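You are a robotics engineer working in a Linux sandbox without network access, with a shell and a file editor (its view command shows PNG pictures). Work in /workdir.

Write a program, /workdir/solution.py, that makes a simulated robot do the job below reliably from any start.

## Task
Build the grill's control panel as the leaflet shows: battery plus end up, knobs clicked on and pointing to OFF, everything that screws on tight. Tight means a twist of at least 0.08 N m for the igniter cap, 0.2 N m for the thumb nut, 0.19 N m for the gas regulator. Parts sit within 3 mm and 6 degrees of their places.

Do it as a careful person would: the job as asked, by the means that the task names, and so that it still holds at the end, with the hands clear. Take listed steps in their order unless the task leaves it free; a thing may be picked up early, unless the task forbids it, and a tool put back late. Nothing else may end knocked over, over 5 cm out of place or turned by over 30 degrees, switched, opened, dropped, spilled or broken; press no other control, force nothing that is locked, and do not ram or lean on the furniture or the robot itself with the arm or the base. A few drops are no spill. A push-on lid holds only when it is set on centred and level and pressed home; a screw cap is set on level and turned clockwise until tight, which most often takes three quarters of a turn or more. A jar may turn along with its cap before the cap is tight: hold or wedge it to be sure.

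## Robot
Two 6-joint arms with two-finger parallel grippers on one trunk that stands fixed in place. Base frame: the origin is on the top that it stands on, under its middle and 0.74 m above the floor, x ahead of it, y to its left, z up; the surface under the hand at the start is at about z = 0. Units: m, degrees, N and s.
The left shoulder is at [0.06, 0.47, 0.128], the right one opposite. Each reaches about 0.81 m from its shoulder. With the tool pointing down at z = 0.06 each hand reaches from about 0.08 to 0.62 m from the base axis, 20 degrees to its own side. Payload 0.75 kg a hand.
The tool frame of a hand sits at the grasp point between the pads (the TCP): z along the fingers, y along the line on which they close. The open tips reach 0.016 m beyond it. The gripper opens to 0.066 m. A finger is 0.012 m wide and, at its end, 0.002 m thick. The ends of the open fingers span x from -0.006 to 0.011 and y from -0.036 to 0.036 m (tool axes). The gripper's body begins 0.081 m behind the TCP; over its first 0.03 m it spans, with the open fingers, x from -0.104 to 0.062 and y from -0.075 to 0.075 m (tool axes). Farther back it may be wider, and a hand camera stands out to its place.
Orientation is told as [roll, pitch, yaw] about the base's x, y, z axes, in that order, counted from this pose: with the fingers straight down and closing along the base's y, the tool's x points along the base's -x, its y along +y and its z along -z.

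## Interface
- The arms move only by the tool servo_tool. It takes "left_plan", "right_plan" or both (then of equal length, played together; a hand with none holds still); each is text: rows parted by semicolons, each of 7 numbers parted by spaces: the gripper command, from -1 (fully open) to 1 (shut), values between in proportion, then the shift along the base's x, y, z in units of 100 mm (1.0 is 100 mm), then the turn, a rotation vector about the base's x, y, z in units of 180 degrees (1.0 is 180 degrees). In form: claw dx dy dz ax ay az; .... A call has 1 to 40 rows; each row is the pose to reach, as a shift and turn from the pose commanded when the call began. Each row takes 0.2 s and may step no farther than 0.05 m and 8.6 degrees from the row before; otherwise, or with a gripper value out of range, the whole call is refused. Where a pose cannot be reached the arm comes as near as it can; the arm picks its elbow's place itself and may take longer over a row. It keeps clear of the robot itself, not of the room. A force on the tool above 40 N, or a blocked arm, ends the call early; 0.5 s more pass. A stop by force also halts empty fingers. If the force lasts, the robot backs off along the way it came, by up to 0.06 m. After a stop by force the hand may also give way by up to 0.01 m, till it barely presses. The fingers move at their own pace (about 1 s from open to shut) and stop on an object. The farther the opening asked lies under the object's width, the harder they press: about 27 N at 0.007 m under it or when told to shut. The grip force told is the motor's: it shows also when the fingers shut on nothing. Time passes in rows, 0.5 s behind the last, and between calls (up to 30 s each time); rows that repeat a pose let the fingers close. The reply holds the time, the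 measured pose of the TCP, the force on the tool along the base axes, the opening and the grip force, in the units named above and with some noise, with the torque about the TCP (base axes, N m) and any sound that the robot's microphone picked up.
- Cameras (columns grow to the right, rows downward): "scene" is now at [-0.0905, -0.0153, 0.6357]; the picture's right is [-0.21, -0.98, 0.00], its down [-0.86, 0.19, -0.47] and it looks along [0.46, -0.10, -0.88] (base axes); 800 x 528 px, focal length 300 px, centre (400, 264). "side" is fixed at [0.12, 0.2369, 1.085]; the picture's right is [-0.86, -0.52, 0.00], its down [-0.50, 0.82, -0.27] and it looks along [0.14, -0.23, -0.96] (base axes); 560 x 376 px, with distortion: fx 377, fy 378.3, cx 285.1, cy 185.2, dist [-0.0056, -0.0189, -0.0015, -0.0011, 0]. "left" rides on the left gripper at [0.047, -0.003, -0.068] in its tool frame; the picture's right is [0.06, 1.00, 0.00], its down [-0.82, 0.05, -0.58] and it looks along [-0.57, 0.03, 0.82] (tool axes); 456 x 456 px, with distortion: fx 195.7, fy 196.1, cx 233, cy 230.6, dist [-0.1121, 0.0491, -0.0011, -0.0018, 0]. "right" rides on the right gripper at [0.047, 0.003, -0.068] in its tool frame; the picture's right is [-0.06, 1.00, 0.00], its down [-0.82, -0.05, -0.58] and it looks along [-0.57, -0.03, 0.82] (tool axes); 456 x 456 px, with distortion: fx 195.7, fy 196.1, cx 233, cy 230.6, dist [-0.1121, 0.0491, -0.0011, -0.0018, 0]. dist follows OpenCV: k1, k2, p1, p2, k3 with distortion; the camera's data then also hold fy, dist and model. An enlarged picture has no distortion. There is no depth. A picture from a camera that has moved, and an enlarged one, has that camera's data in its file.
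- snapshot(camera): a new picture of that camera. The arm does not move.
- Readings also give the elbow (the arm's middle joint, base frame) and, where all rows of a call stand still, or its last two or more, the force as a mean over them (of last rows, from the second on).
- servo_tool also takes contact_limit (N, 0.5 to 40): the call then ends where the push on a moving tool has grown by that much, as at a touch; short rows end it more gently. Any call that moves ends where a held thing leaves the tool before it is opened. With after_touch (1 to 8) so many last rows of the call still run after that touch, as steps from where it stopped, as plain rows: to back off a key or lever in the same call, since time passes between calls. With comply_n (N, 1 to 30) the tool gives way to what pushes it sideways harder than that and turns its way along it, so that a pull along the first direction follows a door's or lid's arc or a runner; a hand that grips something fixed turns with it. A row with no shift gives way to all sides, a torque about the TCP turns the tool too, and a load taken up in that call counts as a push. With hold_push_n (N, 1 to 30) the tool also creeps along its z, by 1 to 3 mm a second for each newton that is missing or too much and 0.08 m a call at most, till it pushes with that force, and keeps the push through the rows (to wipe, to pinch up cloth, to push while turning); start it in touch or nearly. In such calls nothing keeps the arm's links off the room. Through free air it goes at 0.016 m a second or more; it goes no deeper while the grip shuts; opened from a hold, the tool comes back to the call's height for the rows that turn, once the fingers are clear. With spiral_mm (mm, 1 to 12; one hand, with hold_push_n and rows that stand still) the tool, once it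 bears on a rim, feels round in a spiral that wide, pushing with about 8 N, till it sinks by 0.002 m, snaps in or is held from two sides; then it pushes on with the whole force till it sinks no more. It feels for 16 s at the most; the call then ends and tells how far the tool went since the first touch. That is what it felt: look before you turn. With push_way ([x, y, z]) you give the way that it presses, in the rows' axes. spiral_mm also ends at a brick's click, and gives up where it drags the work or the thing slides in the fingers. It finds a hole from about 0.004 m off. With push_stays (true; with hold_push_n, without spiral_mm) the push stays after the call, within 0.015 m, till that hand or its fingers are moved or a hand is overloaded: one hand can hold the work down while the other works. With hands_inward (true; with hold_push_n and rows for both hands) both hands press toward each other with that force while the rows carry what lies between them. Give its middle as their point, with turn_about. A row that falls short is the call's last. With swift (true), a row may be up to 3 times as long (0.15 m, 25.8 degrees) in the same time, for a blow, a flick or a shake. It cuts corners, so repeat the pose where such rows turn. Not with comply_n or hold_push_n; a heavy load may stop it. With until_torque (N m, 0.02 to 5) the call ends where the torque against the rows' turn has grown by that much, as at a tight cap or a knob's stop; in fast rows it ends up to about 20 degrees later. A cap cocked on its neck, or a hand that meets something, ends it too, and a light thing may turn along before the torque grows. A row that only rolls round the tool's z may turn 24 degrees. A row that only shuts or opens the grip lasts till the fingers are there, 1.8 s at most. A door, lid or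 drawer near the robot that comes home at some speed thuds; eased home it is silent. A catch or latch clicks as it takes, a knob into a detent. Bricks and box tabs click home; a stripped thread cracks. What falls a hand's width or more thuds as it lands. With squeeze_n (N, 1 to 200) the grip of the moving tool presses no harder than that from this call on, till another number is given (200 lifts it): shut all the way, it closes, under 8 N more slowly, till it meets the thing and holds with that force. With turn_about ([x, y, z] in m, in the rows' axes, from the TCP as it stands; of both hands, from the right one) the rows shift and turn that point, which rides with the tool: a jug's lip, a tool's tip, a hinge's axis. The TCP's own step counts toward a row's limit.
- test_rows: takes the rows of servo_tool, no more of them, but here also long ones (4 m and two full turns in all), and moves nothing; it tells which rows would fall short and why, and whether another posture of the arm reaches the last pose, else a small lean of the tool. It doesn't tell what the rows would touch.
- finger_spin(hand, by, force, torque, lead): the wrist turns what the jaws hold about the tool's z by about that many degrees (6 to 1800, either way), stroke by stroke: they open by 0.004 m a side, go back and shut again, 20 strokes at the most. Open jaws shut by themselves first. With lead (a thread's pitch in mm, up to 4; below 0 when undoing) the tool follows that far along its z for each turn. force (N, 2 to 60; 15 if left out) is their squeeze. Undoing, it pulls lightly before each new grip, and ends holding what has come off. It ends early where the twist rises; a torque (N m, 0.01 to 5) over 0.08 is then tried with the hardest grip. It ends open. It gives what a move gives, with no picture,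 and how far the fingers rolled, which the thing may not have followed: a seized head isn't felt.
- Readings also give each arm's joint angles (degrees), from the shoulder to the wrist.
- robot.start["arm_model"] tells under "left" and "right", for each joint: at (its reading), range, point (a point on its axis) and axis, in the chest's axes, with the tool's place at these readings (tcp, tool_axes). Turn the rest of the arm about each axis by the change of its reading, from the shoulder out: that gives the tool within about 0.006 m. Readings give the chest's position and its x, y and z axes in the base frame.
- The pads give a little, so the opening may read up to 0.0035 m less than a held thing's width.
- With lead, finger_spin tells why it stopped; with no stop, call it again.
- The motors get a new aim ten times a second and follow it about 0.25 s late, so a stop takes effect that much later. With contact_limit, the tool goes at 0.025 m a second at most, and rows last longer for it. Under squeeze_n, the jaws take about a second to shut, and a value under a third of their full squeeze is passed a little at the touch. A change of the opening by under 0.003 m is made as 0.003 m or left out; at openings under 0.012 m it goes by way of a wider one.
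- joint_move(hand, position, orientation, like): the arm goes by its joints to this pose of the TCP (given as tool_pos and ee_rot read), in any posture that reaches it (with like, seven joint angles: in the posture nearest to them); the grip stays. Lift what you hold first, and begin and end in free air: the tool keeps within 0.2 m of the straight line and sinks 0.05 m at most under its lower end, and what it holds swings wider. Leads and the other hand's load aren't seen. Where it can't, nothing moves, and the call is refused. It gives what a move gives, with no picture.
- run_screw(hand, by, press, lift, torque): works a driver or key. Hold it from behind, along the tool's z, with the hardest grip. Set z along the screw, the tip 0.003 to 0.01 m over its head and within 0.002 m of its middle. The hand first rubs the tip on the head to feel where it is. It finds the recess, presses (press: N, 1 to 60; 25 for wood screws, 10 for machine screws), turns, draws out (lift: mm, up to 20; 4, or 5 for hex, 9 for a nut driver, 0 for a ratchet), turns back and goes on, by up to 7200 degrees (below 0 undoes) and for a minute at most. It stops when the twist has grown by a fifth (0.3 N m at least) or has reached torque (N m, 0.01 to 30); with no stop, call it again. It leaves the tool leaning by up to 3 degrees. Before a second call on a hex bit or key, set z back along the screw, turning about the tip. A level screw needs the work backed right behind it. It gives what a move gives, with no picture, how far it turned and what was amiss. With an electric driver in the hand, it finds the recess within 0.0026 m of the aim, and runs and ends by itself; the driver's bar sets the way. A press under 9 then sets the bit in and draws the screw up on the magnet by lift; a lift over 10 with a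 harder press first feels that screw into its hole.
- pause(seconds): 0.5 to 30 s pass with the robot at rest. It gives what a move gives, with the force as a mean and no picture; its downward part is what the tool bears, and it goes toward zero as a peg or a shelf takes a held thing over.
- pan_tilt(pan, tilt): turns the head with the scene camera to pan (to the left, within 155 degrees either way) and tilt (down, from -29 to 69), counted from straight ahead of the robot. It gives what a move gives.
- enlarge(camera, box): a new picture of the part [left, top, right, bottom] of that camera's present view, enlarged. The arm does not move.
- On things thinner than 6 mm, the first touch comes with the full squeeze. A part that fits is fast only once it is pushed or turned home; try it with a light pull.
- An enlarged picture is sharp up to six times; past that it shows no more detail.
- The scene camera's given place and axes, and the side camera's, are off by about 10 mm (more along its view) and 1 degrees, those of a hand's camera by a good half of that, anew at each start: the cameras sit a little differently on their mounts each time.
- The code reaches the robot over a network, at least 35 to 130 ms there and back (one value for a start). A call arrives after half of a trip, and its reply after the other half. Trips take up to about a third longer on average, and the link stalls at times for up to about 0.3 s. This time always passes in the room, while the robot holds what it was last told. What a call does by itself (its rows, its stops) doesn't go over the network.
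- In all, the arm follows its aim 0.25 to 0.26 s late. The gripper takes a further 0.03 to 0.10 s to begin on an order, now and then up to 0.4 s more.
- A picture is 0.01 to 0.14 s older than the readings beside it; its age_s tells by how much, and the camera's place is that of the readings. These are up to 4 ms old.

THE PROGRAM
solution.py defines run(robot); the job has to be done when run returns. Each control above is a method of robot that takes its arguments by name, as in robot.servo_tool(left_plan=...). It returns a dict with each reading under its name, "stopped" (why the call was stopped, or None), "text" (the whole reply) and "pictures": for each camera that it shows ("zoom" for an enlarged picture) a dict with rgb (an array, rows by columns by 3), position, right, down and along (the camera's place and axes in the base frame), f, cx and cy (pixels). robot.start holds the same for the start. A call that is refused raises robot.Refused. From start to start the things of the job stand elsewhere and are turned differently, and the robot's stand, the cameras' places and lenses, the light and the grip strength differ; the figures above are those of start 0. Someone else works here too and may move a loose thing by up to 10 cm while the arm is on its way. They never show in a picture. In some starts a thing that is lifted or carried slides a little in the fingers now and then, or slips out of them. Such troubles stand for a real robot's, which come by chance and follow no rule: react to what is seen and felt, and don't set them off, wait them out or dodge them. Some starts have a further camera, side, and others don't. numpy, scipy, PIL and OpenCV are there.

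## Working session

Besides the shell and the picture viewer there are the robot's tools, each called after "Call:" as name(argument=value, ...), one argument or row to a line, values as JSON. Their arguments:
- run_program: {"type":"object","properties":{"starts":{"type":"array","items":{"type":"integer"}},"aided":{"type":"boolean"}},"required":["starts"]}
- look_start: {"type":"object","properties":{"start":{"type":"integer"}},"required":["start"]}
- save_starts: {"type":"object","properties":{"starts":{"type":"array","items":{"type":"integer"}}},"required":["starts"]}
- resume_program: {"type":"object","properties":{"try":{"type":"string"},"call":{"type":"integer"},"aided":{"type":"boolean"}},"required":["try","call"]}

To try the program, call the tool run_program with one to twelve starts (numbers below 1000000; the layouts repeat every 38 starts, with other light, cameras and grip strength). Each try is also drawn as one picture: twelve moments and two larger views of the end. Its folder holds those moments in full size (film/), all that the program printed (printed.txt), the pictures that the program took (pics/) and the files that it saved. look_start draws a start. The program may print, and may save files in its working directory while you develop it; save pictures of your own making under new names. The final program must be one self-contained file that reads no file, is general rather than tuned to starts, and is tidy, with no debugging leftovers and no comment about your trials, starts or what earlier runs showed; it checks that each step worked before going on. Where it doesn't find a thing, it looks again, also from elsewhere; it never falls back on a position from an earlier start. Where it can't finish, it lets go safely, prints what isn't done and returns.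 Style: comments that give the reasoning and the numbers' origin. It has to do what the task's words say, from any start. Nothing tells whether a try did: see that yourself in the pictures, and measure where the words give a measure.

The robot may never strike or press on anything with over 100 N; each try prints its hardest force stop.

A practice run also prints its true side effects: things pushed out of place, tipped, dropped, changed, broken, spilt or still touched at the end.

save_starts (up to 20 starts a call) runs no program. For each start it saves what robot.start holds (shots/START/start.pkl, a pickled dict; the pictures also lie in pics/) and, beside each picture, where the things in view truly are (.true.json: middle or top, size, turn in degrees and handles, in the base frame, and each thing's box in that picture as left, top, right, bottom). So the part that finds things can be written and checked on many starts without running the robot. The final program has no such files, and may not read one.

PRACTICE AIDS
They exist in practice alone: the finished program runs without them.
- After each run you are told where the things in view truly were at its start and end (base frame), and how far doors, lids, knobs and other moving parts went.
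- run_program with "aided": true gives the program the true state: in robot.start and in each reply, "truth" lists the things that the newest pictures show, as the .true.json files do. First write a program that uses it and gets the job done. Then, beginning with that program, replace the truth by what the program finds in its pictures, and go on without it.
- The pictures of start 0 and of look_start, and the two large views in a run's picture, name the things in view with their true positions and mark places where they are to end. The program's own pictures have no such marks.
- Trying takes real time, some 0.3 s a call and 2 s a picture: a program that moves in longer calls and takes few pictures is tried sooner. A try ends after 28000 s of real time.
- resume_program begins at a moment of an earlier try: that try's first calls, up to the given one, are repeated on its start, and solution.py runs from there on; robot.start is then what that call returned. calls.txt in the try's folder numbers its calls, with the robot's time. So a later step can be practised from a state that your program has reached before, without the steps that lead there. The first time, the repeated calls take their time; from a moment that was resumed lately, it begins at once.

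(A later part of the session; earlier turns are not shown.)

```bash
cd /workdir && wc -l src/*.py dev/h.py && cat src/p0_head.py src/p3_arm.py
```

```text
    97 src/p0_head.py
   338 src/p1_shape.py
   233 src/p2_things.py
   305 src/p3_arm.py
   113 src/p4_bench.py
   192 src/p5_survey.py
   242 src/p6_plan.py
   472 src/p7_job.py
   125 dev/h.py
  2117 total
"""Builds the grill's control panel."""
import collections
import functools
import itertools

import cv2
import numpy as np
from scipy.optimize import least_squares
from scipy.spatial import ConvexHull
from scipy.spatial.transform import Rotation

# Lengths are in millimetres and angles in degrees throughout; only the calls to the robot convert.
# A pose is a 4 x 4 matrix.

X, Y, Z = np.eye(3)


def unit(v):
    v = np.asarray(v, float)
    return v / np.maximum(np.linalg.norm(v, axis=-1, keepdims=True), 1e-12)


def pose(at=(0, 0, 0), turn=(0, 0, 0)):
    """The pose at a point, turned by a rotation vector or a rotation matrix."""
    T = np.eye(4)
    turn = np.asarray(turn, float)
    T[:3, :3] = turn if turn.ndim == 2 else cv2.Rodrigues(np.radians(turn))[0]
    T[:3, 3] = at
    return T


def inv(T):
    return pose(-T[:3, :3].T @ T[:3, 3], T[:3, :3].T)


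def carry(T, points):
    return np.asarray(points, float) @ T[:3, :3].T + T[:3, 3]


def turn_of(R):
    return Rotation.from_matrix(R[:3, :3]).as_rotvec(degrees=True)


def gap(A, B):
    """Shift and turn, in the outer axes, that take pose A to pose B."""
    return np.r_[B[:3, 3] - A[:3, 3], turn_of(B[:3, :3] @ A[:3, :3].T)]


def moved(T, step):
    """The inverse of gap: pose T after a shift, and a turn about its own origin."""
    return pose(T[:3, 3] + step[:3], pose(turn=step[3:])[:3, :3] @ T[:3, :3])


def shifted(T, shift):
    return pose(T[:3, 3] + shift, T[:3, :3])


def yaw_of(T):
    return np.degrees(np.arctan2(T[1, 0], T[0, 0]))


def tilt_of(T):
    return angle_between(T[:3, 2], Z)


def angle_between(a, b):
    return np.degrees(np.arccos(np.clip(unit(a) @ unit(b), -1, 1)))


def swing(a, b):
    """The smallest turn that takes direction a to direction b."""
    return unit(np.cross(a, b)) * angle_between(a, b)


def wrap(angle, period=360.0):
    return (angle + period / 2) % period - period / 2


def length(v):
    return float(np.linalg.norm(v))


def corners(xs, ys, zs):
    return np.array(list(itertools.product(xs, ys, zs)), float)


def euler(order, angles):
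    return Rotation.from_euler(order, angles, degrees=True).as_matrix()


def spun(T, angle):
    """Pose T turned about its own z."""
    return T @ pose(turn=Z * angle)


class Setback(Exception):
    """A step did not go as planned; the text tells what was seen or felt."""


# ---------------------------------------------------------------------------------------------
# The arms
# ---------------------------------------------------------------------------------------------

# Link lengths and the forward set of the elbow, from the joints' places in robot.start["arm_model"].
UPPER_ARM, FOREARM, WRIST_TO_TCP, ELBOW_SET = 305.94, 300.0, 200.0, 11.31
FINGERS_DOWN = np.diag([-1.0, 1.0, -1.0])
OPEN = 66.0
GIVE = np.array([0, 0.29, 0.215, 0, 0.26, 0])       # how the joints yield to a load, measured, in proportion


def hand_pose(at, yaw, tilt=0.0):
    """The fingers pointing down, or tilted about the line on which they close."""
    return pose(at, euler("ZY", (yaw, tilt)) @ FINGERS_DOWN)


def camera_of(picture):
    u, _, v = np.linalg.svd(np.array([picture[key] for key in ("right", "down", "along")], float).T)
    return pose(1000 * np.asarray(picture["position"]), u @ v)


def enlarge(robot, name, lens, camera, points, border):
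    """An enlarged picture that just holds the points, for a camera at the given pose."""
    p = carry(inv(camera), points)
    flat = np.clip(p[:, :2] / np.maximum(p[:, 2:], 1.0), -1.6, 1.6)
    k1, k2 = lens.get("dist", (0.0, 0.0))[:2]
    r2 = np.square(flat).sum(1, keepdims=True)
    pixels = flat * (1 + k1 * r2 + k2 * r2 * r2) * lens["f"] + (lens["cx"], lens["cy"])
    size = np.array(lens["rgb"].shape[1::-1], float)
    low, high = np.clip(pixels.min(0), 0, size), np.clip(pixels.max(0), 0, size)
    half = size / 2 * np.clip(((high - low) / size).max() + border, 1 / 6, 1)
    middle = np.clip((low + high) / 2, half, size - half)
    box = [int(round(edge)) for edge in (*(middle - half), *(middle + half))]
    return robot.enlarge(camera=name, box=box)["pictures"]["zoom"]


class Arm:
    """One arm. It is steered in joint angles, since both of its faults are the joints':
    each lags behind its command by its friction, and each reads off by a fixed angle."""

    def __init__(self, robot, side):
        self.robot, self.side = robot, side
        start = robot.start
        self.shoulder = 1000 * (np.array(start["chest position"]) + start["arm_model"][side]["point"][1])
        # The waist meets the robot's body at 77 degrees inward and 65 outward (test_rows tells);
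        # at 30 the elbow is 8 mm from full stretch. The other limits are those of arm_model.
        inward = -1 if side == "left" else 1
        waist = sorted((76.5 * inward, -64.0 * inward))
        self.low = np.array([waist[0], -104, 30, -175, 12, -172], float)
        self.high = np.array([waist[1], 70, 178, 175, 126, 172], float)
        self.error = np.zeros(6)                # true angle minus reading
        self.claw = -1.0
        self.refused = []                       # poses that the robot would not take
        self.clicked = False                    # whether a click was heard since this was last reset
        self.take(start)
        self.lag = self.slack(self.read)[0]     # command minus reading
        self.lens = start["pictures"][side]
        self.told_mount = inv(self.place(self.read)) @ camera_of(self.lens)
        self.mount = self.told_mount
        # At rest the arm points a little outward, where it hides nothing from the head's camera.
        self.rest = hand_pose((self.shoulder + (256, -45 * inward, 0)) * (1, 1, 0) + 260 * Z, -10 * inward)

    # Kinematics. Both work on one pose or on a stack of them.

    def place(self, q):
        q = np.asarray(q, float)
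        fore = euler("ZY", np.stack([q[..., 0], q[..., 1] + q[..., 2]], -1))
        upper = euler("ZY", np.stack([q[..., 0], q[..., 1] + ELBOW_SET], -1))
        T = np.zeros(q.shape[:-1] + (4, 4))
        T[..., :3, :3], T[..., 3, 3] = fore @ euler("ZYZ", q[..., 3:]), 1
        T[..., :3, 3] = (self.shoulder + UPPER_ARM * upper[..., 2] + FOREARM * fore[..., 2]
                         + WRIST_TO_TCP * T[..., :3, 2])
        return T

    def joints(self, T):
        """Joint angles for a tool pose; out of reach, the elbow comes out straight."""
        wrist = T[..., :3, 3] - WRIST_TO_TCP * T[..., :3, 2] - self.shoulder
        bend = np.arccos(np.clip(((wrist ** 2).sum(-1) - UPPER_ARM ** 2 - FOREARM ** 2)
                                 / (2 * UPPER_ARM * FOREARM), -1, 1))
        waist = np.arctan2(wrist[..., 1], wrist[..., 0])
        lean = (np.arctan2(np.hypot(wrist[..., 0], wrist[..., 1]), wrist[..., 2])
                - np.arctan2(FOREARM * np.sin(bend), UPPER_ARM + FOREARM * np.cos(bend)))
        R = np.swapaxes(euler("ZY", np.degrees(np.stack([waist, lean + bend], -1))), -1, -2) @ T[..., :3, :3]
        q = [waist, lean, bend, np.arctan2(R[..., 1, 2], R[..., 0, 2]),
             np.arccos(np.clip(R[..., 2, 2], -1, 1)), np.arctan2(R[..., 2, 1], -R[..., 2, 0])]
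        return np.degrees(np.stack(q, -1)) + (0, -ELBOW_SET, ELBOW_SET, 0, 0, 0)

    @staticmethod
    def slack(q):
        """Command minus reading that the arm's weight causes at each joint, and how far friction lets
        it vary either way. Both grow with the links' lever; the factors are fitted to measured moves."""
        upper, fore, hand = (np.sin(np.radians(a)) for a in
                             (q[..., 1] + ELBOW_SET, q[..., 1] + q[..., 2], q[..., 1] + q[..., 2] + q[..., 4]))
        shoulder, elbow, none = upper + 0.52 * fore + 0.31 * hand, fore + 0.43 * hand, 0 * hand
        sag = -np.stack([none, 0.94 * shoulder, 0.5 * elbow, none, 0.26 * hand, none], -1)
        return sag, np.array([0.06, 0.22, 0.2, 0.1, 0.12, 0.14]) + np.abs(sag) * (0, 0.4, 0.2, 0, 0, 0)

    def readings_for(self, T):
        return self.joints(T) - self.error

    @property
    def tool(self):
        """Where the tool truly is, as far as is known."""
        return self.place(self.read + self.error)

    def take(self, reply):
        turn = euler("xyz", reply[self.side + "_ee_rot"]) @ FINGERS_DOWN
        self.read = self.joints(pose(1000 * np.array(reply[self.side + "_tool_pos"]), turn))
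        self.width = 1000 * reply[self.side + "_width"]
        self.squeeze = reply[self.side + "_finger_force"]
        self.clicked |= "snap" in str(reply.get("heard"))
        self.reply = reply

    def leeway(self, T):
        """The degrees left to the nearest joint limit, for one pose or a stack."""
        q = self.readings_for(T)
        # Rolled toward the forearm, the hand's bracket takes up about 20 degrees of the wrist's bend.
        bracket = 106 + np.maximum(0, 150 - np.abs(q[..., 5])) - q[..., 4]
        return np.minimum(np.minimum(q - self.low, self.high - q).min(-1), bracket)

    def base_room(self, T):
        """The robot keeps the fingers about 132 mm and their rail 155 mm from the waist's axis (test_rows
        tells, give or take 20 mm by direction). This is what one pose, or a stack, leaves beyond that."""
        points = np.array([(0, y * half, z, 1) for half, z in ((44, 0), (35, -95)) for y in (-1, 0, 1)]).T
        distances = np.linalg.norm((T @ points)[..., :2, :] - self.shoulder[:2, None], axis=-2)
        return (distances - np.repeat((132, 155), 3)).min(-1)

    def can_take(self, T):
        """Asks the robot whether it would bring the tool down to a pose, and notes it if not."""
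        above = self.within_reach(shifted(T, Z * 100))
        path = np.vstack([self.sweep(self.tool, above), self.line(above, T)])
        rows = self.place(path[np.linspace(0, len(path) - 1, 30).astype(int)])
        reply = self.robot.test_rows(**self.plan(rows))
        if any("fall short" in key and "30" in str(value).split("(")[0] for key, value in reply.items()):
            self.refused.append(T)
            return False
        return True

    def within_reach(self, T):
        """Pose T, leaning out about the TCP no more than the arm needs to reach it."""
        if self.leeway(T) > 2:
            return T
        outward = unit((T[:3, 3] - self.shoulder) * (1, 1, 0))
        turns = Rotation.from_rotvec(np.outer(np.arange(0, 40, 0.5), np.cross(outward, Z)), degrees=True)
        leaning = np.tile(T, (len(turns), 1, 1))
        leaning[:, :3, :3] = turns.as_matrix() @ T[:3, :3]
        leeway = self.leeway(leaning)
        return leaning[np.argmax(leeway >= min(2, leeway.max() - 1))]

    # Motion

    def plan(self, aims):
        steps = [gap(self.place(self.read + self.lag), aim) / np.repeat((100, 180), 3) for aim in aims]
        return {self.side + "_plan": ";".join(" ".join(f"{value:.5f}" for value in (self.claw, *step)) for step in steps)}

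    def send(self, aims, **options):
        """Commands the tool through the aims, one to a row. False if the robot ended that early."""
        for first in range(0, len(aims), 40):
            rows = aims[first:first + 40]
            self.take(self.robot.servo_tool(**self.plan(rows), **options))
            self.lag = wrap(self.joints(rows[-1]) - self.read)
            if self.reply["stopped"] or any("out of reach" in key for key in self.reply):
                self.lag = np.zeros(6)
                return False
        return True

    def follow(self, path, stride=45.0, turn=8.0, pressing=False, **options):
        """Runs along finely spaced joint readings, each command led by the joint's play."""
        sag, play = self.slack(path)
        leads = [np.clip(self.lag - sag[0], -play[0], play[0])]
        for step, limit in zip(np.diff(np.vstack([self.read, path]), axis=0), play):
            leads.append(np.clip(leads[-1] + 4 * step, -limit, limit))
        lags = sag + leads[1:]
        aims = self.place(np.vstack([self.read + self.lag, path + lags]))
        moves = np.array([gap(a, b) for a, b in zip(aims, aims[1:])])
        # A row goes a stride or a turn at most; the first and the last are short, so nothing jerks.
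        cost = np.r_[0, np.cumsum(np.maximum(np.linalg.norm(moves[:, :3], axis=1) / stride,
                                             np.linalg.norm(moves[:, 3:], axis=1) / turn))]
        total = cost[-1]
        marks = [*np.linspace(0.5, total - 0.5, int(total) + 1), total - 0.12] if total > 1 else [0.8 * total]
        rows = []
        for at in np.interp([*marks, total], cost, np.arange(len(cost))):
            index = min(int(at), len(moves) - 1)
            rows.append(moved(aims[index], moves[index] * (at - index)))
        done = self.send(rows, **options)
        if done and not pressing:
            self.lag = lags[-1]
        return done

    def line(self, A, B):
        step = gap(A, B)
        count = int(max(length(step[:3]) / 4, length(step[3:]) / 1.5)) + 1
        return self.readings_for(np.array([moved(A, step * (k + 1) / count) for k in range(count)]))

    def sweep(self, A, B):
        """The way by the joints, which keeps inside their limits, levelled where the reach allows."""
        start, goal = self.readings_for(A), self.readings_for(B)
        share = np.linspace(0, 1, int(np.abs(goal - start).max()) + 3)[1:]
        path = start + share[:, None] * (goal - start)
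        poses = self.place(path + self.error)
        poses[:, 2, 3] = A[2, 3] + share * (B[2, 3] - A[2, 3])
        return self.readings_for(poses) if self.leeway(poses).min() > self.leeway(np.array([A, B])).min().clip(max=6) - 1 else path

    def run(self, path, **options):
        if not self.follow(path, **options):
            if not self.reply["stopped"]:
                self.refused.append(self.place(path[-1] + self.error))
            raise Setback(f"the {self.side} arm fell short: {self.reply['stopped'] or 'out of reach'}")

    def go(self, T, within=None, **options):
        """Moves in a straight line; with a tolerance, corrects until the readings agree."""
        self.run(self.line(self.tool, T), **options)
        for _ in range(4 if within else 0):
            miss = gap(self.tool, T)
            if length(miss[:2]) < within and abs(miss[2]) < 1.5 * within and length(miss[3:]) < within:
                break
            self.run(self.line(self.tool, T))

    def roll(self, to, turn=22.0, **options):
        """Rolls the hand about its own axis to a reading of the last joint. False if it stopped before."""
        command = self.read + self.lag
        rolls = np.linspace(command[5], to, int(abs(to - command[5]) / turn) + 2)[1:]
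        return self.send([self.place(np.r_[command[:5], roll]) for roll in rolls], **options)

    def push(self, force, **options):
        """Presses straight down with a force; the robot takes the push back when the call ends.
        The soft joints would let the hand slide outward, so the command leans against that."""
        levers = np.array([gap(self.tool, self.place(self.read + self.error + step))[:3] for step in np.eye(6)])
        way = unit(levers.T @ (GIVE * (levers @ -Z)))
        self.send([self.place(self.read + self.lag)] * 5, hold_push_n=force, push_way=way.round(3).tolist(), **options)
        self.lag = self.slack(self.read)[0]

    def relax(self):
        """Takes the command back to where the arm is, so that it no longer presses."""
        self.follow(self.read[None])

    def grip(self, width, **options):
        self.claw, lag = float(np.clip(1 - 2 * width / OPEN, -1, 1)), self.lag
        self.send([self.place(self.read + lag)], **options)
        self.lag = lag

    # The hand's camera

    def look(self, points, border=0.1):
        picture = enlarge(self.robot, self.side, self.lens, self.tool @ self.mount, points, border)
        return View(picture, self.tool @ self.mount)

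    def body(self):
        """The room that the whole arm takes up, in the base frame."""
        shape = Shape().add(hand_shape(round(self.width)), self.tool).add(fingers_shape(round(self.width)), self.tool)
        elbow = self.shoulder + UPPER_ARM * euler("ZY", (self.read[0], self.read[1]))[:, 2]
        for ends in ((self.shoulder, elbow), (elbow, carry(self.tool, Z * -WRIST_TO_TCP))):
            shape.block(np.vstack([end + corners(*[(-28, 28)] * 3) for end in ends]))
        return shape

    def fingers(self):
        """The fingers as something that hides what is behind them."""
        return fingers_shape(round(self.width)), self.tool, 1.5

    def find_camera(self):
        """Finds how the camera truly sits on the hand, from where the fingers show at three openings."""
        views, shapes = [], []
        for width in (33, 50, OPEN):
            self.grip(width)
            views.append(self.look(carry(self.tool, corners((-10, 15), (-45, 45), (-25, 16))), border=0.05))
            views[-1].camera = self.told_mount
            shapes.append(fingers_shape(self.width))
        fits = []
        for ahead in (0, -10, 10, -20, 20):
            T = locate(shapes[0], [pose(self.told_mount[:3, 2] * ahead)], views[0], 20, (8, 8, 8, 0.6, 0.6, 0.6)).T
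            fits.append(fit(shapes, T, views, (8, 8, 8, 0.6, 0.6, 0.6), expected=pose()))
        best = max(fits, key=lambda each: each.support)
        if best.support < 0.7:
            raise Setback(f"the {self.side} camera does not show its fingers clearly")
        self.mount = inv(best.T) @ self.told_mount


class Head:
    """The scene camera."""

    def __init__(self, robot):
        self.robot = robot
        self.lens = robot.start["pictures"]["scene"]
        self.told = camera_of(self.lens)
        self.mount = pose()         # the true pose of the camera within the one that is told

    def look(self, points, border=0.02):
        camera = self.told @ self.mount
        p = carry(inv(camera), points)
        if (np.abs(p[:, :2]) * self.lens["f"] > 0.92 * p[:, 2:] * (self.lens["cx"], self.lens["cy"])).any():
            x, y, z = np.mean(points, axis=0) - camera[:3, 3]
            self.robot.pan_tilt(pan=float(np.degrees(np.arctan2(y, x))),
                                tilt=float(min(np.degrees(np.arctan2(-z, np.hypot(x, y))), 68)))
            camera = camera_of(self.robot.snapshot(camera="scene")["pictures"]["scene"]) @ self.mount
        picture = enlarge(self.robot, "scene", self.lens, camera, points, border)
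        self.told = camera_of(picture)
        return View(picture, self.told @ self.mount)

    def find_camera(self, view, shape, known, seen):
        """Finds how the camera truly sits, from a thing at a known pose that a view showed at another."""
        from_camera = Shape().add(shape, inv(view.camera) @ known)
        found = fit(from_camera, seen @ inv(known) @ view.camera, [view], (10, 10, 10, 1, 1, 1), expected=view.camera)
        self.mount = self.mount @ inv(found.T) @ view.camera
```

```bash
cd /workdir && cat src/p7_job.py | head -520
```

```text
# ---------------------------------------------------------------------------------------------
# Handling the parts
# ---------------------------------------------------------------------------------------------

LOOK_HEIGHT = 102.0         # a part's foot passes over the finished work at this height
SLEEVE = 6.0                # how deep a bezel reaches into the panel's hole


class Job:
    def __init__(self, robot):
        self.robot = robot
        self.bench = Bench(robot)
        self.planner = Planner(self.bench)
        self.survey = Survey(self.bench)
        self.arm = self.grip = self.thing = None        # the hand at work, its grip and its part
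        self.taken = None                               # the pose that the part was taken from
        self.hold = self.gripped = None                 # the part's pose in the tool's frame: now, and at first
        self.seat = None                                # the seat that it is brought to
        self.tries = self.strokes = 0                   # how often it has been fastened, and how far screwed on
        self.doubts = []                                # what was mounted but could not be made right

    def travel(self, arm, goal):
        load = None if self.hold is None else Shape().add(self.thing.kind.shape, self.hold)
        # A way that ends a few millimetres short of its course is simply taken up again from there.
        if not arm.follow(self.planner.route(arm, arm.tool, goal, load, but=self.thing)):
            if arm.reply["stopped"]:
                raise Setback(f"the {arm.side} arm stopped: {arm.reply['stopped']}")
            arm.run(self.planner.route(arm, arm.tool, goal, load, but=self.thing))

    def park(self, but=None):
        for arm in sorted(self.bench.arms, key=lambda each: each is not self.arm):
            if arm is not but and length(gap(arm.tool, arm.rest)) > 30:
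                self.travel(arm, arm.rest)

    # Looking

    def sight(self, reach):
        """Finds the part anew with the hand's camera, within reach of where it was.
        False if it turns out to lie another way than was thought."""
        thing, kind, arm = self.thing, self.thing.kind, self.arm
        view = arm.look(carry(thing.T, kind.shape.bounds(reach)), border=0.03)
        others = self.survey.others(but=thing)
        found = near = locate(kind.shape, [thing.T], view, reach, (8, 8, 2, 0.7, 0.7, 6), others)
        if kind.waist and (not thing.sure or near.support < 0.55):
            # From afar, a disc on its head looks much like one on its foot.
            wood = self.survey.wood(view)
            tilts = (0, 180) if near.support > 0.7 and tilt_of(near.T) < 4 else range(0, 181, 15)
            rival = recognise(kind, thing.middle, view, 20, wood, others, tilts)
            if kind.misfit(near.T, rival.T) > 4 or rival.support > near.support + 0.1:
                found = max(near, rival, key=lambda each: merit(view, kind.shape, each, wood, others))
        if found.support < 0.55:
            self.bench.loose.remove(thing)
            raise Setback(f"the {kind.name} is not where it was")
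        thing.T, thing.sure = found.T, True
        return found is near

    def sight_held(self):
        """Finds how the part sits in the fingers; False if it does not show there.
        All of this is reckoned in the tool's frame."""
        arm, shape = self.arm, self.thing.kind.shape
        view = arm.look(carry(arm.tool @ self.hold, shape.bounds(8)), border=0.03)
        view.camera, fingers = arm.mount, [(fingers_shape(round(arm.width)), pose(), 1.5)]
        # A picture tells little along its line of sight, so the pose that it was gripped at weighs in.
        found = fit(shape, self.hold, [view], (0.7, 0.3, 0.7, 0.5, 0.5, 0.7), fingers, (8, 5, 3, 2), self.gripped)
        # Between flat pads it can only slide along them and pivot about the line on which they close.
        pivots = [pose(Z * 11, Y * angle) @ pose(Z * -11) @ self.hold for angle in range(-48, 49, 6)]
        slid = locate(shape, pivots, view, 12, (4, 0.5, 4, 0.7, 8, 0.7), fingers)
        if slid.support > max(found.support + 0.08, 0.5) and abs(slid.T[1, 3] - self.hold[1, 3]) < 2.5:
            found, self.gripped = slid, slid.T
        if found.support >= 0.5:
            self.hold = found.T
        return found.support >= 0.5

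    def check_hold(self):
        """Makes sure that the part still sits in the fingers about as it was meant to."""
        if not self.sight_held():
            raise Setback(f"the {self.thing.kind.name} does not show in the fingers")
        if self.thing.kind.misfit(self.hold, inv(self.grip.G)) > 12:
            raise Setback(f"the {self.thing.kind.name} has turned in the fingers")

    def sight_work(self, seat):
        """The manifold's pose as the hand's camera sees it around a seat."""
        arm, reach, expected = self.arm, max(70, self.thing.kind.radius + 20), self.bench.manifold
        view = arm.look(carry(expected @ seat, corners((-reach, reach), (-45, 45), (-20, 30))), border=0.03)
        found = locate(self.bench.work, [expected], view, 10, (4, 4, 3, 0.4, 0.4, 0.7), self.in_the_way())
        if found.support < 0.45:
            raise Setback("the manifold is not where it was")
        return found.T

    def in_the_way(self):
        held = self.thing.T if self.hold is None else self.arm.tool @ self.hold
        return [self.arm.fingers(), (self.thing.kind.shape, held, 2)]

    def sight_seat(self, seat):
        """The pose that the part is to come to."""
        kind, mounted = self.thing.kind, self.bench.mounted
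        work = self.sight_work(seat)
        if kind.onto is None:
            return work @ seat
        # The part that it goes on has about a millimetre of play in its own seat.
        host = min((each for each in mounted if each.kind is kind.onto), key=lambda each: length(gap(each.T, seat)[:2]))
        if host.kind is PANEL:
            return work @ host.T @ inv(PANEL.seats[0]) @ seat
        view = self.arm.look(carry(work @ host.T, host.kind.shape.bounds(8)), border=0.03)
        others = [(each.kind.shape, work @ each.T, 0.5) for each in mounted if each is not host]
        found = fit(host.kind.shape, work @ host.T, [view], (1, 1, 0.3, 0.3, 0.3, 0.3), self.in_the_way() + others)
        top = carry(found.T, Z * host.kind.height)
        return shifted(work @ seat, (top - carry(work @ seat, Z * (top - (work @ seat)[:3, 3])[2])) * (1, 1, 0))

    def inspect(self, seat):
        """Looks at a part that has been let go on the work; returns its pose in the manifold's frame."""
        arm, thing, shape = self.arm, self.thing, self.thing.kind.shape
        work = self.sight_work(seat)
        view = arm.look(carry(work @ seat, shape.bounds(15)), border=0.03)
        others = [arm.fingers(), (self.bench.work, work, 0.5)]
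        # On the seat's axis its height shows well; a part that hangs askew fits only when let lean.
        fits = [fit(shape, shifted(work @ seat, Z * up), [view], (0.7, 0.7, 2, lean, lean, 4), others)
                for up, lean in [(0, 0.5), (5, 0.5), (10, 0.5), (4, 5), (10, 5)]]
        found = max(fits, key=lambda each: each.support + 0.06 * (each is fits[0]))
        if found.support < 0.5:
            thing.sure = False
            raise Setback(f"the {thing.kind.name} does not show in its seat")
        thing.T = found.T
        return inv(work) @ found.T

    def seek(self, kind):
        """Looks over the table with the hands' cameras, first around the place of the last work."""
        near = self.arm.tool[:3, 3] if self.thing is None else self.thing.T[:3, 3]
        lookouts = [(arm, hand_pose(arm.shoulder * (1, 1, 0) + euler("Z", waist) @ (reach, 0, 150), waist))
                    for arm in self.bench.arms for waist in np.linspace(arm.low[0] + 4, arm.high[0] - 4, 5)
                    for reach in (220, 380, 530)]
        self.thing = None
        for arm, T in sorted(lookouts, key=lambda each: length(each[1][:3, 3] - near)):
            T = arm.within_reach(T)
            if clearance(self.planner.cloud(), T, [hand_shape(round(OPEN))]) < 25 or not arm.can_take(T):
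                continue
            self.park(but=arm)
            self.arm = arm
            self.travel(arm, T)
            views = [arm.look(carry(T, corners((-100, 90), span, [150])), border=0) for span in ((-190, 10), (-10, 190))]
            self.survey.comb(arm.look, views, np.mean([self.survey.wood(view) for view in views], axis=0))
            if any(thing.kind is kind for thing in self.bench.loose):
                return
        raise Setback(f"no {kind.name} is to be seen")

    # Taking and setting down

    def pick(self, thing, plan):
        """Takes a part up; False if a close look calls for another plan."""
        self.arm, self.grip, self.thing = plan.grip.arm, plan.grip, thing
        arm, grip, kind, thing.T = self.arm, self.grip, thing.kind, plan.start
        arm.grip(grip.opening)
        self.travel(arm, shifted(thing.T @ grip.G, Z * (grip.clear + 8)))
        if not self.sight(20) or length(gap(plan.start, thing.T) * (1, 1, 0, 1, 1, 1)) > 15:
            return False
        arm.go(shifted(thing.T @ grip.G, Z * grip.clear), within=2)
        arm.go(shifted(thing.T @ grip.G, Z * 5), stride=15)
        if not self.sight(6):
            return False
        arm.go(thing.T @ grip.G, within=1)
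        arm.grip(0)
        # The fingers bring its axis midway between them.
        self.taken, hold = thing.T, inv(arm.tool) @ thing.T
        along = Z * (carry(inv(hold), PAD)[2])
        turn = pose(turn=swing(hold[:3, 2], hold[:3, 2] * (1, 0, 1)))[:3, :3] @ hold[:3, :3]
        self.hold = self.gripped = pose(carry(hold, along) * (1, 0, 1) - turn @ along, turn)
        if abs(arm.width - grip.width) > 5:
            self.release()
            raise Setback(f"the fingers did not close on the {kind.name} as expected")
        arm.go(shifted(arm.tool, Z * 10), stride=10)
        if not self.sight_held():
            arm.go(thing.T @ grip.G, stride=5, pressing=True)
            self.release()
            raise Setback(f"the {kind.name} does not show in the fingers")
        # Above its foot plate the arm's base stands out farther than it looks, to about 110 mm.
        outward = (thing.middle - arm.shoulder) * (1, 1, 0)
        short = 122 + min(kind.radius, 30) - length(outward)
        if short > 0:
            arm.go(shifted(arm.tool, unit(outward) * short + Z * 3), stride=10)
        return True

    def release(self):
        """Opens the fingers and lifts them off the part."""
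        arm, grip = self.arm, self.grip
        arm.relax()
        self.thing.T, self.hold = arm.tool @ self.hold, None
        arm.grip(min(grip.width + 10, OPEN))
        arm.go(arm.within_reach(shifted(arm.tool, Z * grip.clear)), stride=15)

    def set_down(self, T):
        arm, thing, kind = self.arm, self.thing, self.thing.kind
        self.travel(arm, shifted(T @ self.grip.G, Z * 25))
        self.sight_held()
        # If it has turned in the fingers, the hand makes up for that where it has the room.
        tool = T @ inv(self.hold)
        if over_table(tool, OPEN) < 1 or arm.leeway(tool) < 2:
            tool = T @ self.grip.G
            tool = shifted(tool, -Z * min(carry(tool @ self.hold, kind.skin)[:, 2].min(), carry(tool, TIPS)[:, 2].min()))
        arm.go(shifted(tool, Z * 5))
        arm.go(shifted(tool, Z * -2.5), stride=4, pressing=True)
        self.release()
        if 4 < tilt_of(thing.T) < kind.steady + 8:
            thing.T = pose(thing.middle * (1, 1, 0), pose(turn=swing(thing.T[:3, 2], Z))[:3, :3] @ thing.T[:3, :3])
        thing.sure = False
        self.sight(15)

    # Mounting

    def align(self, seat):
        """Brings the part to just above the mouth of its seat; returns the seat's pose."""
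        arm, kind = self.arm, self.thing.kind
        over = shifted(self.bench.manifold @ seat, Z * (LOOK_HEIGHT - seat[2, 3])) @ inv(self.hold)
        # The part would hide its seat, so the look is taken with the part held aside.
        if kind is PANEL:
            aside = 60 * over[:3, 1] * np.sign(over[:3, 1] @ (arm.shoulder - over[:3, 3]))
        else:
            aside = -(kind.radius + 10) * unit(over[:3, 0] * (1, 1, 0))
        self.travel(arm, arm.within_reach(shifted(over, aside)))
        self.check_hold()
        place = self.sight_seat(seat)

        top = self.tool_over(place, max(LOOK_HEIGHT - seat[2, 3], kind.mouth + 9))
        arm.run(np.vstack([arm.line(arm.tool, top), arm.line(top, self.tool_over(place, kind.mouth + 9))]), stride=20)
        self.check_hold()
        self.hover(place, kind.mouth)
        return place

    def tool_over(self, place, height):
        return self.arm.within_reach(shifted(place, Z * height) @ inv(self.hold))

    def hover(self, place, ledge):
        """Comes down to 3 mm over a ledge, again and again until the part is well centred there."""
        arm, kind = self.arm, self.thing.kind
        high, low = (self.tool_over(place, ledge + height) for height in (9, 3))
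        for attempt in range(6):
            # Coming from above, all joints already lean on their friction the way they will go on.
            arm.run(np.vstack([arm.line(arm.tool, high), arm.line(high, low)]), stride=6)
            miss = gap(arm.tool @ self.hold, place)
            if length(miss[:2]) + abs(np.radians(miss[5])) * kind.radius * bool(kind.period) < 0.6 + 0.15 * attempt:
                break

    def height_over(self, place):
        """How far the part stands above where it should come to rest."""
        return (self.arm.tool @ self.hold - place)[2, 3] - self.thing.kind.rest

    def lower(self, place, to=0.0):
        """Lowers the part until it bears on something; True if it got down to a height over its rest."""
        kind = self.thing.kind
        # The arm gives about 1 mm to each newton, so an aim 9 mm below the part presses gently.
        for height in np.maximum(np.arange(self.height_over(place) - 12, to - 16, -9), to - 4):
            self.arm.go(self.tool_over(place, kind.rest + height), stride=4, pressing=True)
            if self.height_over(place) > height + 6:
                break
        return self.height_over(place) < to + kind.slack

    def feel(self, place, to):
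        """Has the robot feel for the seat in a spiral, after the part caught on its rim."""
        arm, kind = self.arm, self.thing.kind
        if self.height_over(place) > kind.mouth - kind.rest - 4:
            # It may have slid along the rim, so it starts afresh over the middle.
            for height in (6, 1):
                arm.go(self.tool_over(place, kind.mouth + height), stride=5)
        arm.relax()
        arm.push(10, spiral_mm=3)
        return self.lower(shifted(place, gap(place, arm.tool @ self.hold)[:3] * (1, 1, 0)), to)

    def sink_sleeve(self, place):
        """Sets a bezel's sleeve into the panel's hole. A spiral would tip the bezel in the fingers,
        so where it catches it is lifted and tried a millimetre aside."""
        # It is in once the fingertips, which reach below its disc, have come down on the panel.
        tips = max(SLEEVE - carry(inv(self.hold), TIPS)[:, 2].min(), 0.5)
        for aside in (0 * X, 0 * X, X, -X, Y, -Y):
            self.hover(shifted(place, aside), SLEEVE)
            self.lower(shifted(place, aside))
            if self.height_over(place) + BEZEL.rest < tips + 1.8:
                break

    def insert(self, seat):
        """Sets the part into or onto its seat; returns the seat's pose."""
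        arm, kind = self.arm, self.thing.kind
        to = SLEEVE + 9 if kind is BEZEL else 0
        for _ in range(4):
            place = self.align(seat)
            if self.lower(place, to) or self.feel(place, to) or self.feel(place, to):
                if kind is BEZEL:
                    self.sink_sleeve(place)
                return place
            arm.relax()
            arm.go(shifted(arm.tool, Z * (kind.mouth + 5 - self.height_over(place))), stride=6)
        raise Setback(f"the {kind.name} does not go into its seat")

    def regrip(self, place, roll):
        """Lets go of a part on its thread, rolls the hand and takes hold again with the roll axis on the thread's."""
        arm = self.arm
        arm.relax()
        arm.grip(self.grip.width + 9)
        arm.roll(roll)
        turn = pose(turn=swing(arm.tool[:3, 2], -place[:3, 2]))[:3, :3] @ arm.tool[:3, :3]
        arm.go(pose(place[:3, 3] + Z * (self.grip.G[2, 3] + 1), turn), within=1)
        arm.grip(0)
        if abs(arm.width - self.grip.width) > 5:
            raise Setback(f"the {self.thing.kind.name} has come off its thread")

    def tighten(self, place, roll):
        """Turns on in small steps, from a fresh grip; returns the highest twist that was felt."""
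        arm, twists = self.arm, [0.0]
        self.regrip(place, roll)
        while len(twists) < 8 and max(twists) < self.thing.kind.torque + 0.11:
            arm.roll(arm.read[5] + arm.lag[5] + 3, turn=2)
            twists.append(arm.reply[arm.side + "_torque"][2])
        return twists

    def screw(self, place):
        """Screws the part down stroke by stroke; True if it came tight. The reading of the twist holds
        up to 0.07 N m of the wrist's friction, so that much more is asked for, and more than once."""
        arm, kind = self.arm, self.thing.kind
        if length(carry(self.hold, Z * 10)[:2]) > 3 or angle_between(self.hold[:3, 2], -Z) > 2.5:
            self.regrip(place, -168)
        for _ in range(12):
            self.strokes += 1
            if not arm.roll(168, turn=12, until_torque=0.08):
                twists = []
                for roll in (0, 20, -25, 35, -10):
                    twists.append(max(self.tighten(place, roll)))
                    if sum(twist > kind.torque + 0.1 for twist in twists) == 2:
                        break
                if max(twists) > kind.torque + 0.07:
                    return True
            self.regrip(place, -168)
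        return False

    def unscrew(self, place):
        """Takes a part off its thread again, by as many strokes as it went on."""
        for _ in range(self.strokes):
            self.regrip(place, 168)
            self.arm.roll(-168, turn=12)
        self.hold = self.gripped = inv(self.arm.tool) @ shifted(place, Z * self.thing.kind.rest)
        self.strokes = 0

    def press_home(self):
        """Presses a knob on, harder each time; True once it has clicked."""
        for force in (20, 25, 30):
            self.arm.relax()
            self.arm.push(force)
            if self.arm.clicked:
                return True
        return False

    def fasten(self, place):
        """Makes the part fast if it is of such a kind, lets go and looks whether it sits as it should."""
        thing, kind, seat = self.thing, self.thing.kind, self.seat
        self.tries += bool(kind.torque or kind.clicks)
        try:
            fast = self.screw(place) if kind.torque else self.press_home() if kind.clicks else True
        finally:
            self.release()
        found = self.inspect(seat)
        seated = length(gap(seat, found)[:2]) < 2.5 and gap(seat, found)[2] < 4 and kind.misfit(seat, found) < 5
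        if not (seated and fast):
            trouble = f"the {kind.name} " + ("is not fast" if seated else "does not sit in its place")
            if self.tries < 3:
                raise Setback(trouble)
            self.doubts.append(trouble)
        self.bench.loose.remove(thing)
        self.bench.mounted.append(Thing(kind, found))
        self.bench.work = Shape().add(self.bench.work, pose()).add(kind.shape, found)
        self.tries = self.strokes = 0

    def refasten(self):
        """Takes hold again of a part that is on its thread or stem. To lift it would be to lift the work."""
        arm, grip, kind, seat = self.arm, self.grip, self.thing.kind, self.seat
        arm.grip(grip.opening)
        self.travel(arm, arm.within_reach(shifted(self.bench.manifold @ seat @ grip.G, Z * (grip.clear + kind.rest))))
        tries, self.tries = self.tries, 0
        off = gap(seat, self.inspect(seat))
        if length(off[:2]) > 4 or off[2] > kind.mouth - 2:
            raise Setback(f"the {kind.name} has come off")
        self.tries, place = tries, shifted(self.thing.T, -Z * off[2])
        arm.go(self.thing.T @ grip.G, within=1)
        arm.grip(0)
        self.hold = self.gripped = inv(arm.tool) @ self.thing.T
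        if kind.torque and off[2] >= 4:
            # It may have gone on askew.
            self.unscrew(place)
            place = self.insert(seat)
        self.fasten(place)

    # The whole job

    def fill(self, kind, seat):
        """Brings a part of a kind to a seat, in as many moves as that takes."""
        if self.tries:
            return self.refasten()
        for _ in range(20):
            if not any(thing.kind is kind for thing in self.bench.loose):
                self.seek(kind)
            plans = {thing: self.planner.plan(thing, seat) for thing in self.bench.loose if thing.kind is kind}
            # One that lies on the work comes first, since it may be in the seat's way.
            thing = min(plans, key=lambda each: plans[each].cost - 1000 * each.raised)
            plan = plans[thing]
            if plan.grip is None:
                raise Setback(f"no hand can take the {kind.name}")
            self.park(but=plan.grip.arm)
            if all(plan.grip.arm.can_take(T @ plan.grip.G) for T in (plan.start, plan.end)) and self.pick(thing, plan):
                if plan.final:
                    self.seat, self.arm.clicked = inv(self.bench.manifold) @ plan.end, False
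                    return self.fasten(self.insert(self.seat))
                self.set_down(plan.end)
        raise Setback(f"the {kind.name} cannot be brought to its seat")

    def prepare(self):
        self.bench.calibrate()
        self.bench.spot_leaflet()
        self.survey.run()

    def clear_hands(self):
        """Sets down what is held, on a free place, and takes both arms aside."""
        if self.hold is not None and self.arm.width < 2:
            self.bench.loose.remove(self.thing)
            self.hold, self.tries = None, 0
        if self.hold is not None:
            self.tries = 0
            _, there = self.planner.berth(self.thing.kind, self.grip, self.taken, self.planner.cloud(but=self.thing))
            self.set_down(self.taken if there is None else there)
        self.park()

    def let_go(self):
        """The last resort: lowers what is still held until it touches something, and opens the hand."""
        if self.hold is not None:
            arm = self.arm
            drop = lowest_point(arm.tool @ self.hold, [self.thing.kind.shape])
            arm.follow(arm.line(arm.tool, shifted(arm.tool, -Z * drop)), stride=5, contact_limit=8)
            self.release()

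    def recover(self):
        self.clear_hands()
        self.bench.check_manifold()
        self.survey.run()

    def build(self):
        """Goes through the leaflet's steps. Whatever goes wrong, it takes stock anew and tries the step again."""
        setbacks = collections.Counter()
        troubled = False
        while len(self.bench.mounted) < len(STEPS):
            done = len(self.bench.mounted)
            try:
                if self.bench.leaflet is None:
                    self.prepare()
                elif troubled:
                    self.recover()
                troubled = False
                self.fill(*STEPS[done])
            except Exception:
                setbacks[done] += 1
                troubled = True
                if setbacks[done] > 7:
                    raise


def run(robot):
    job = Job(robot)
    for step in (job.build, job.clear_hands, job.let_go):
        try:
            step()
        except Exception as reason:
            print(f"Given up, because {reason}.")
    for doubt in job.doubts:
        print(f"Not right: {doubt}.")
    left = [kind.name for kind, _ in STEPS[len(job.bench.mounted):]]
    print(f"Not done: {', '.join(left)}." if left else "All parts are mounted.")
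```

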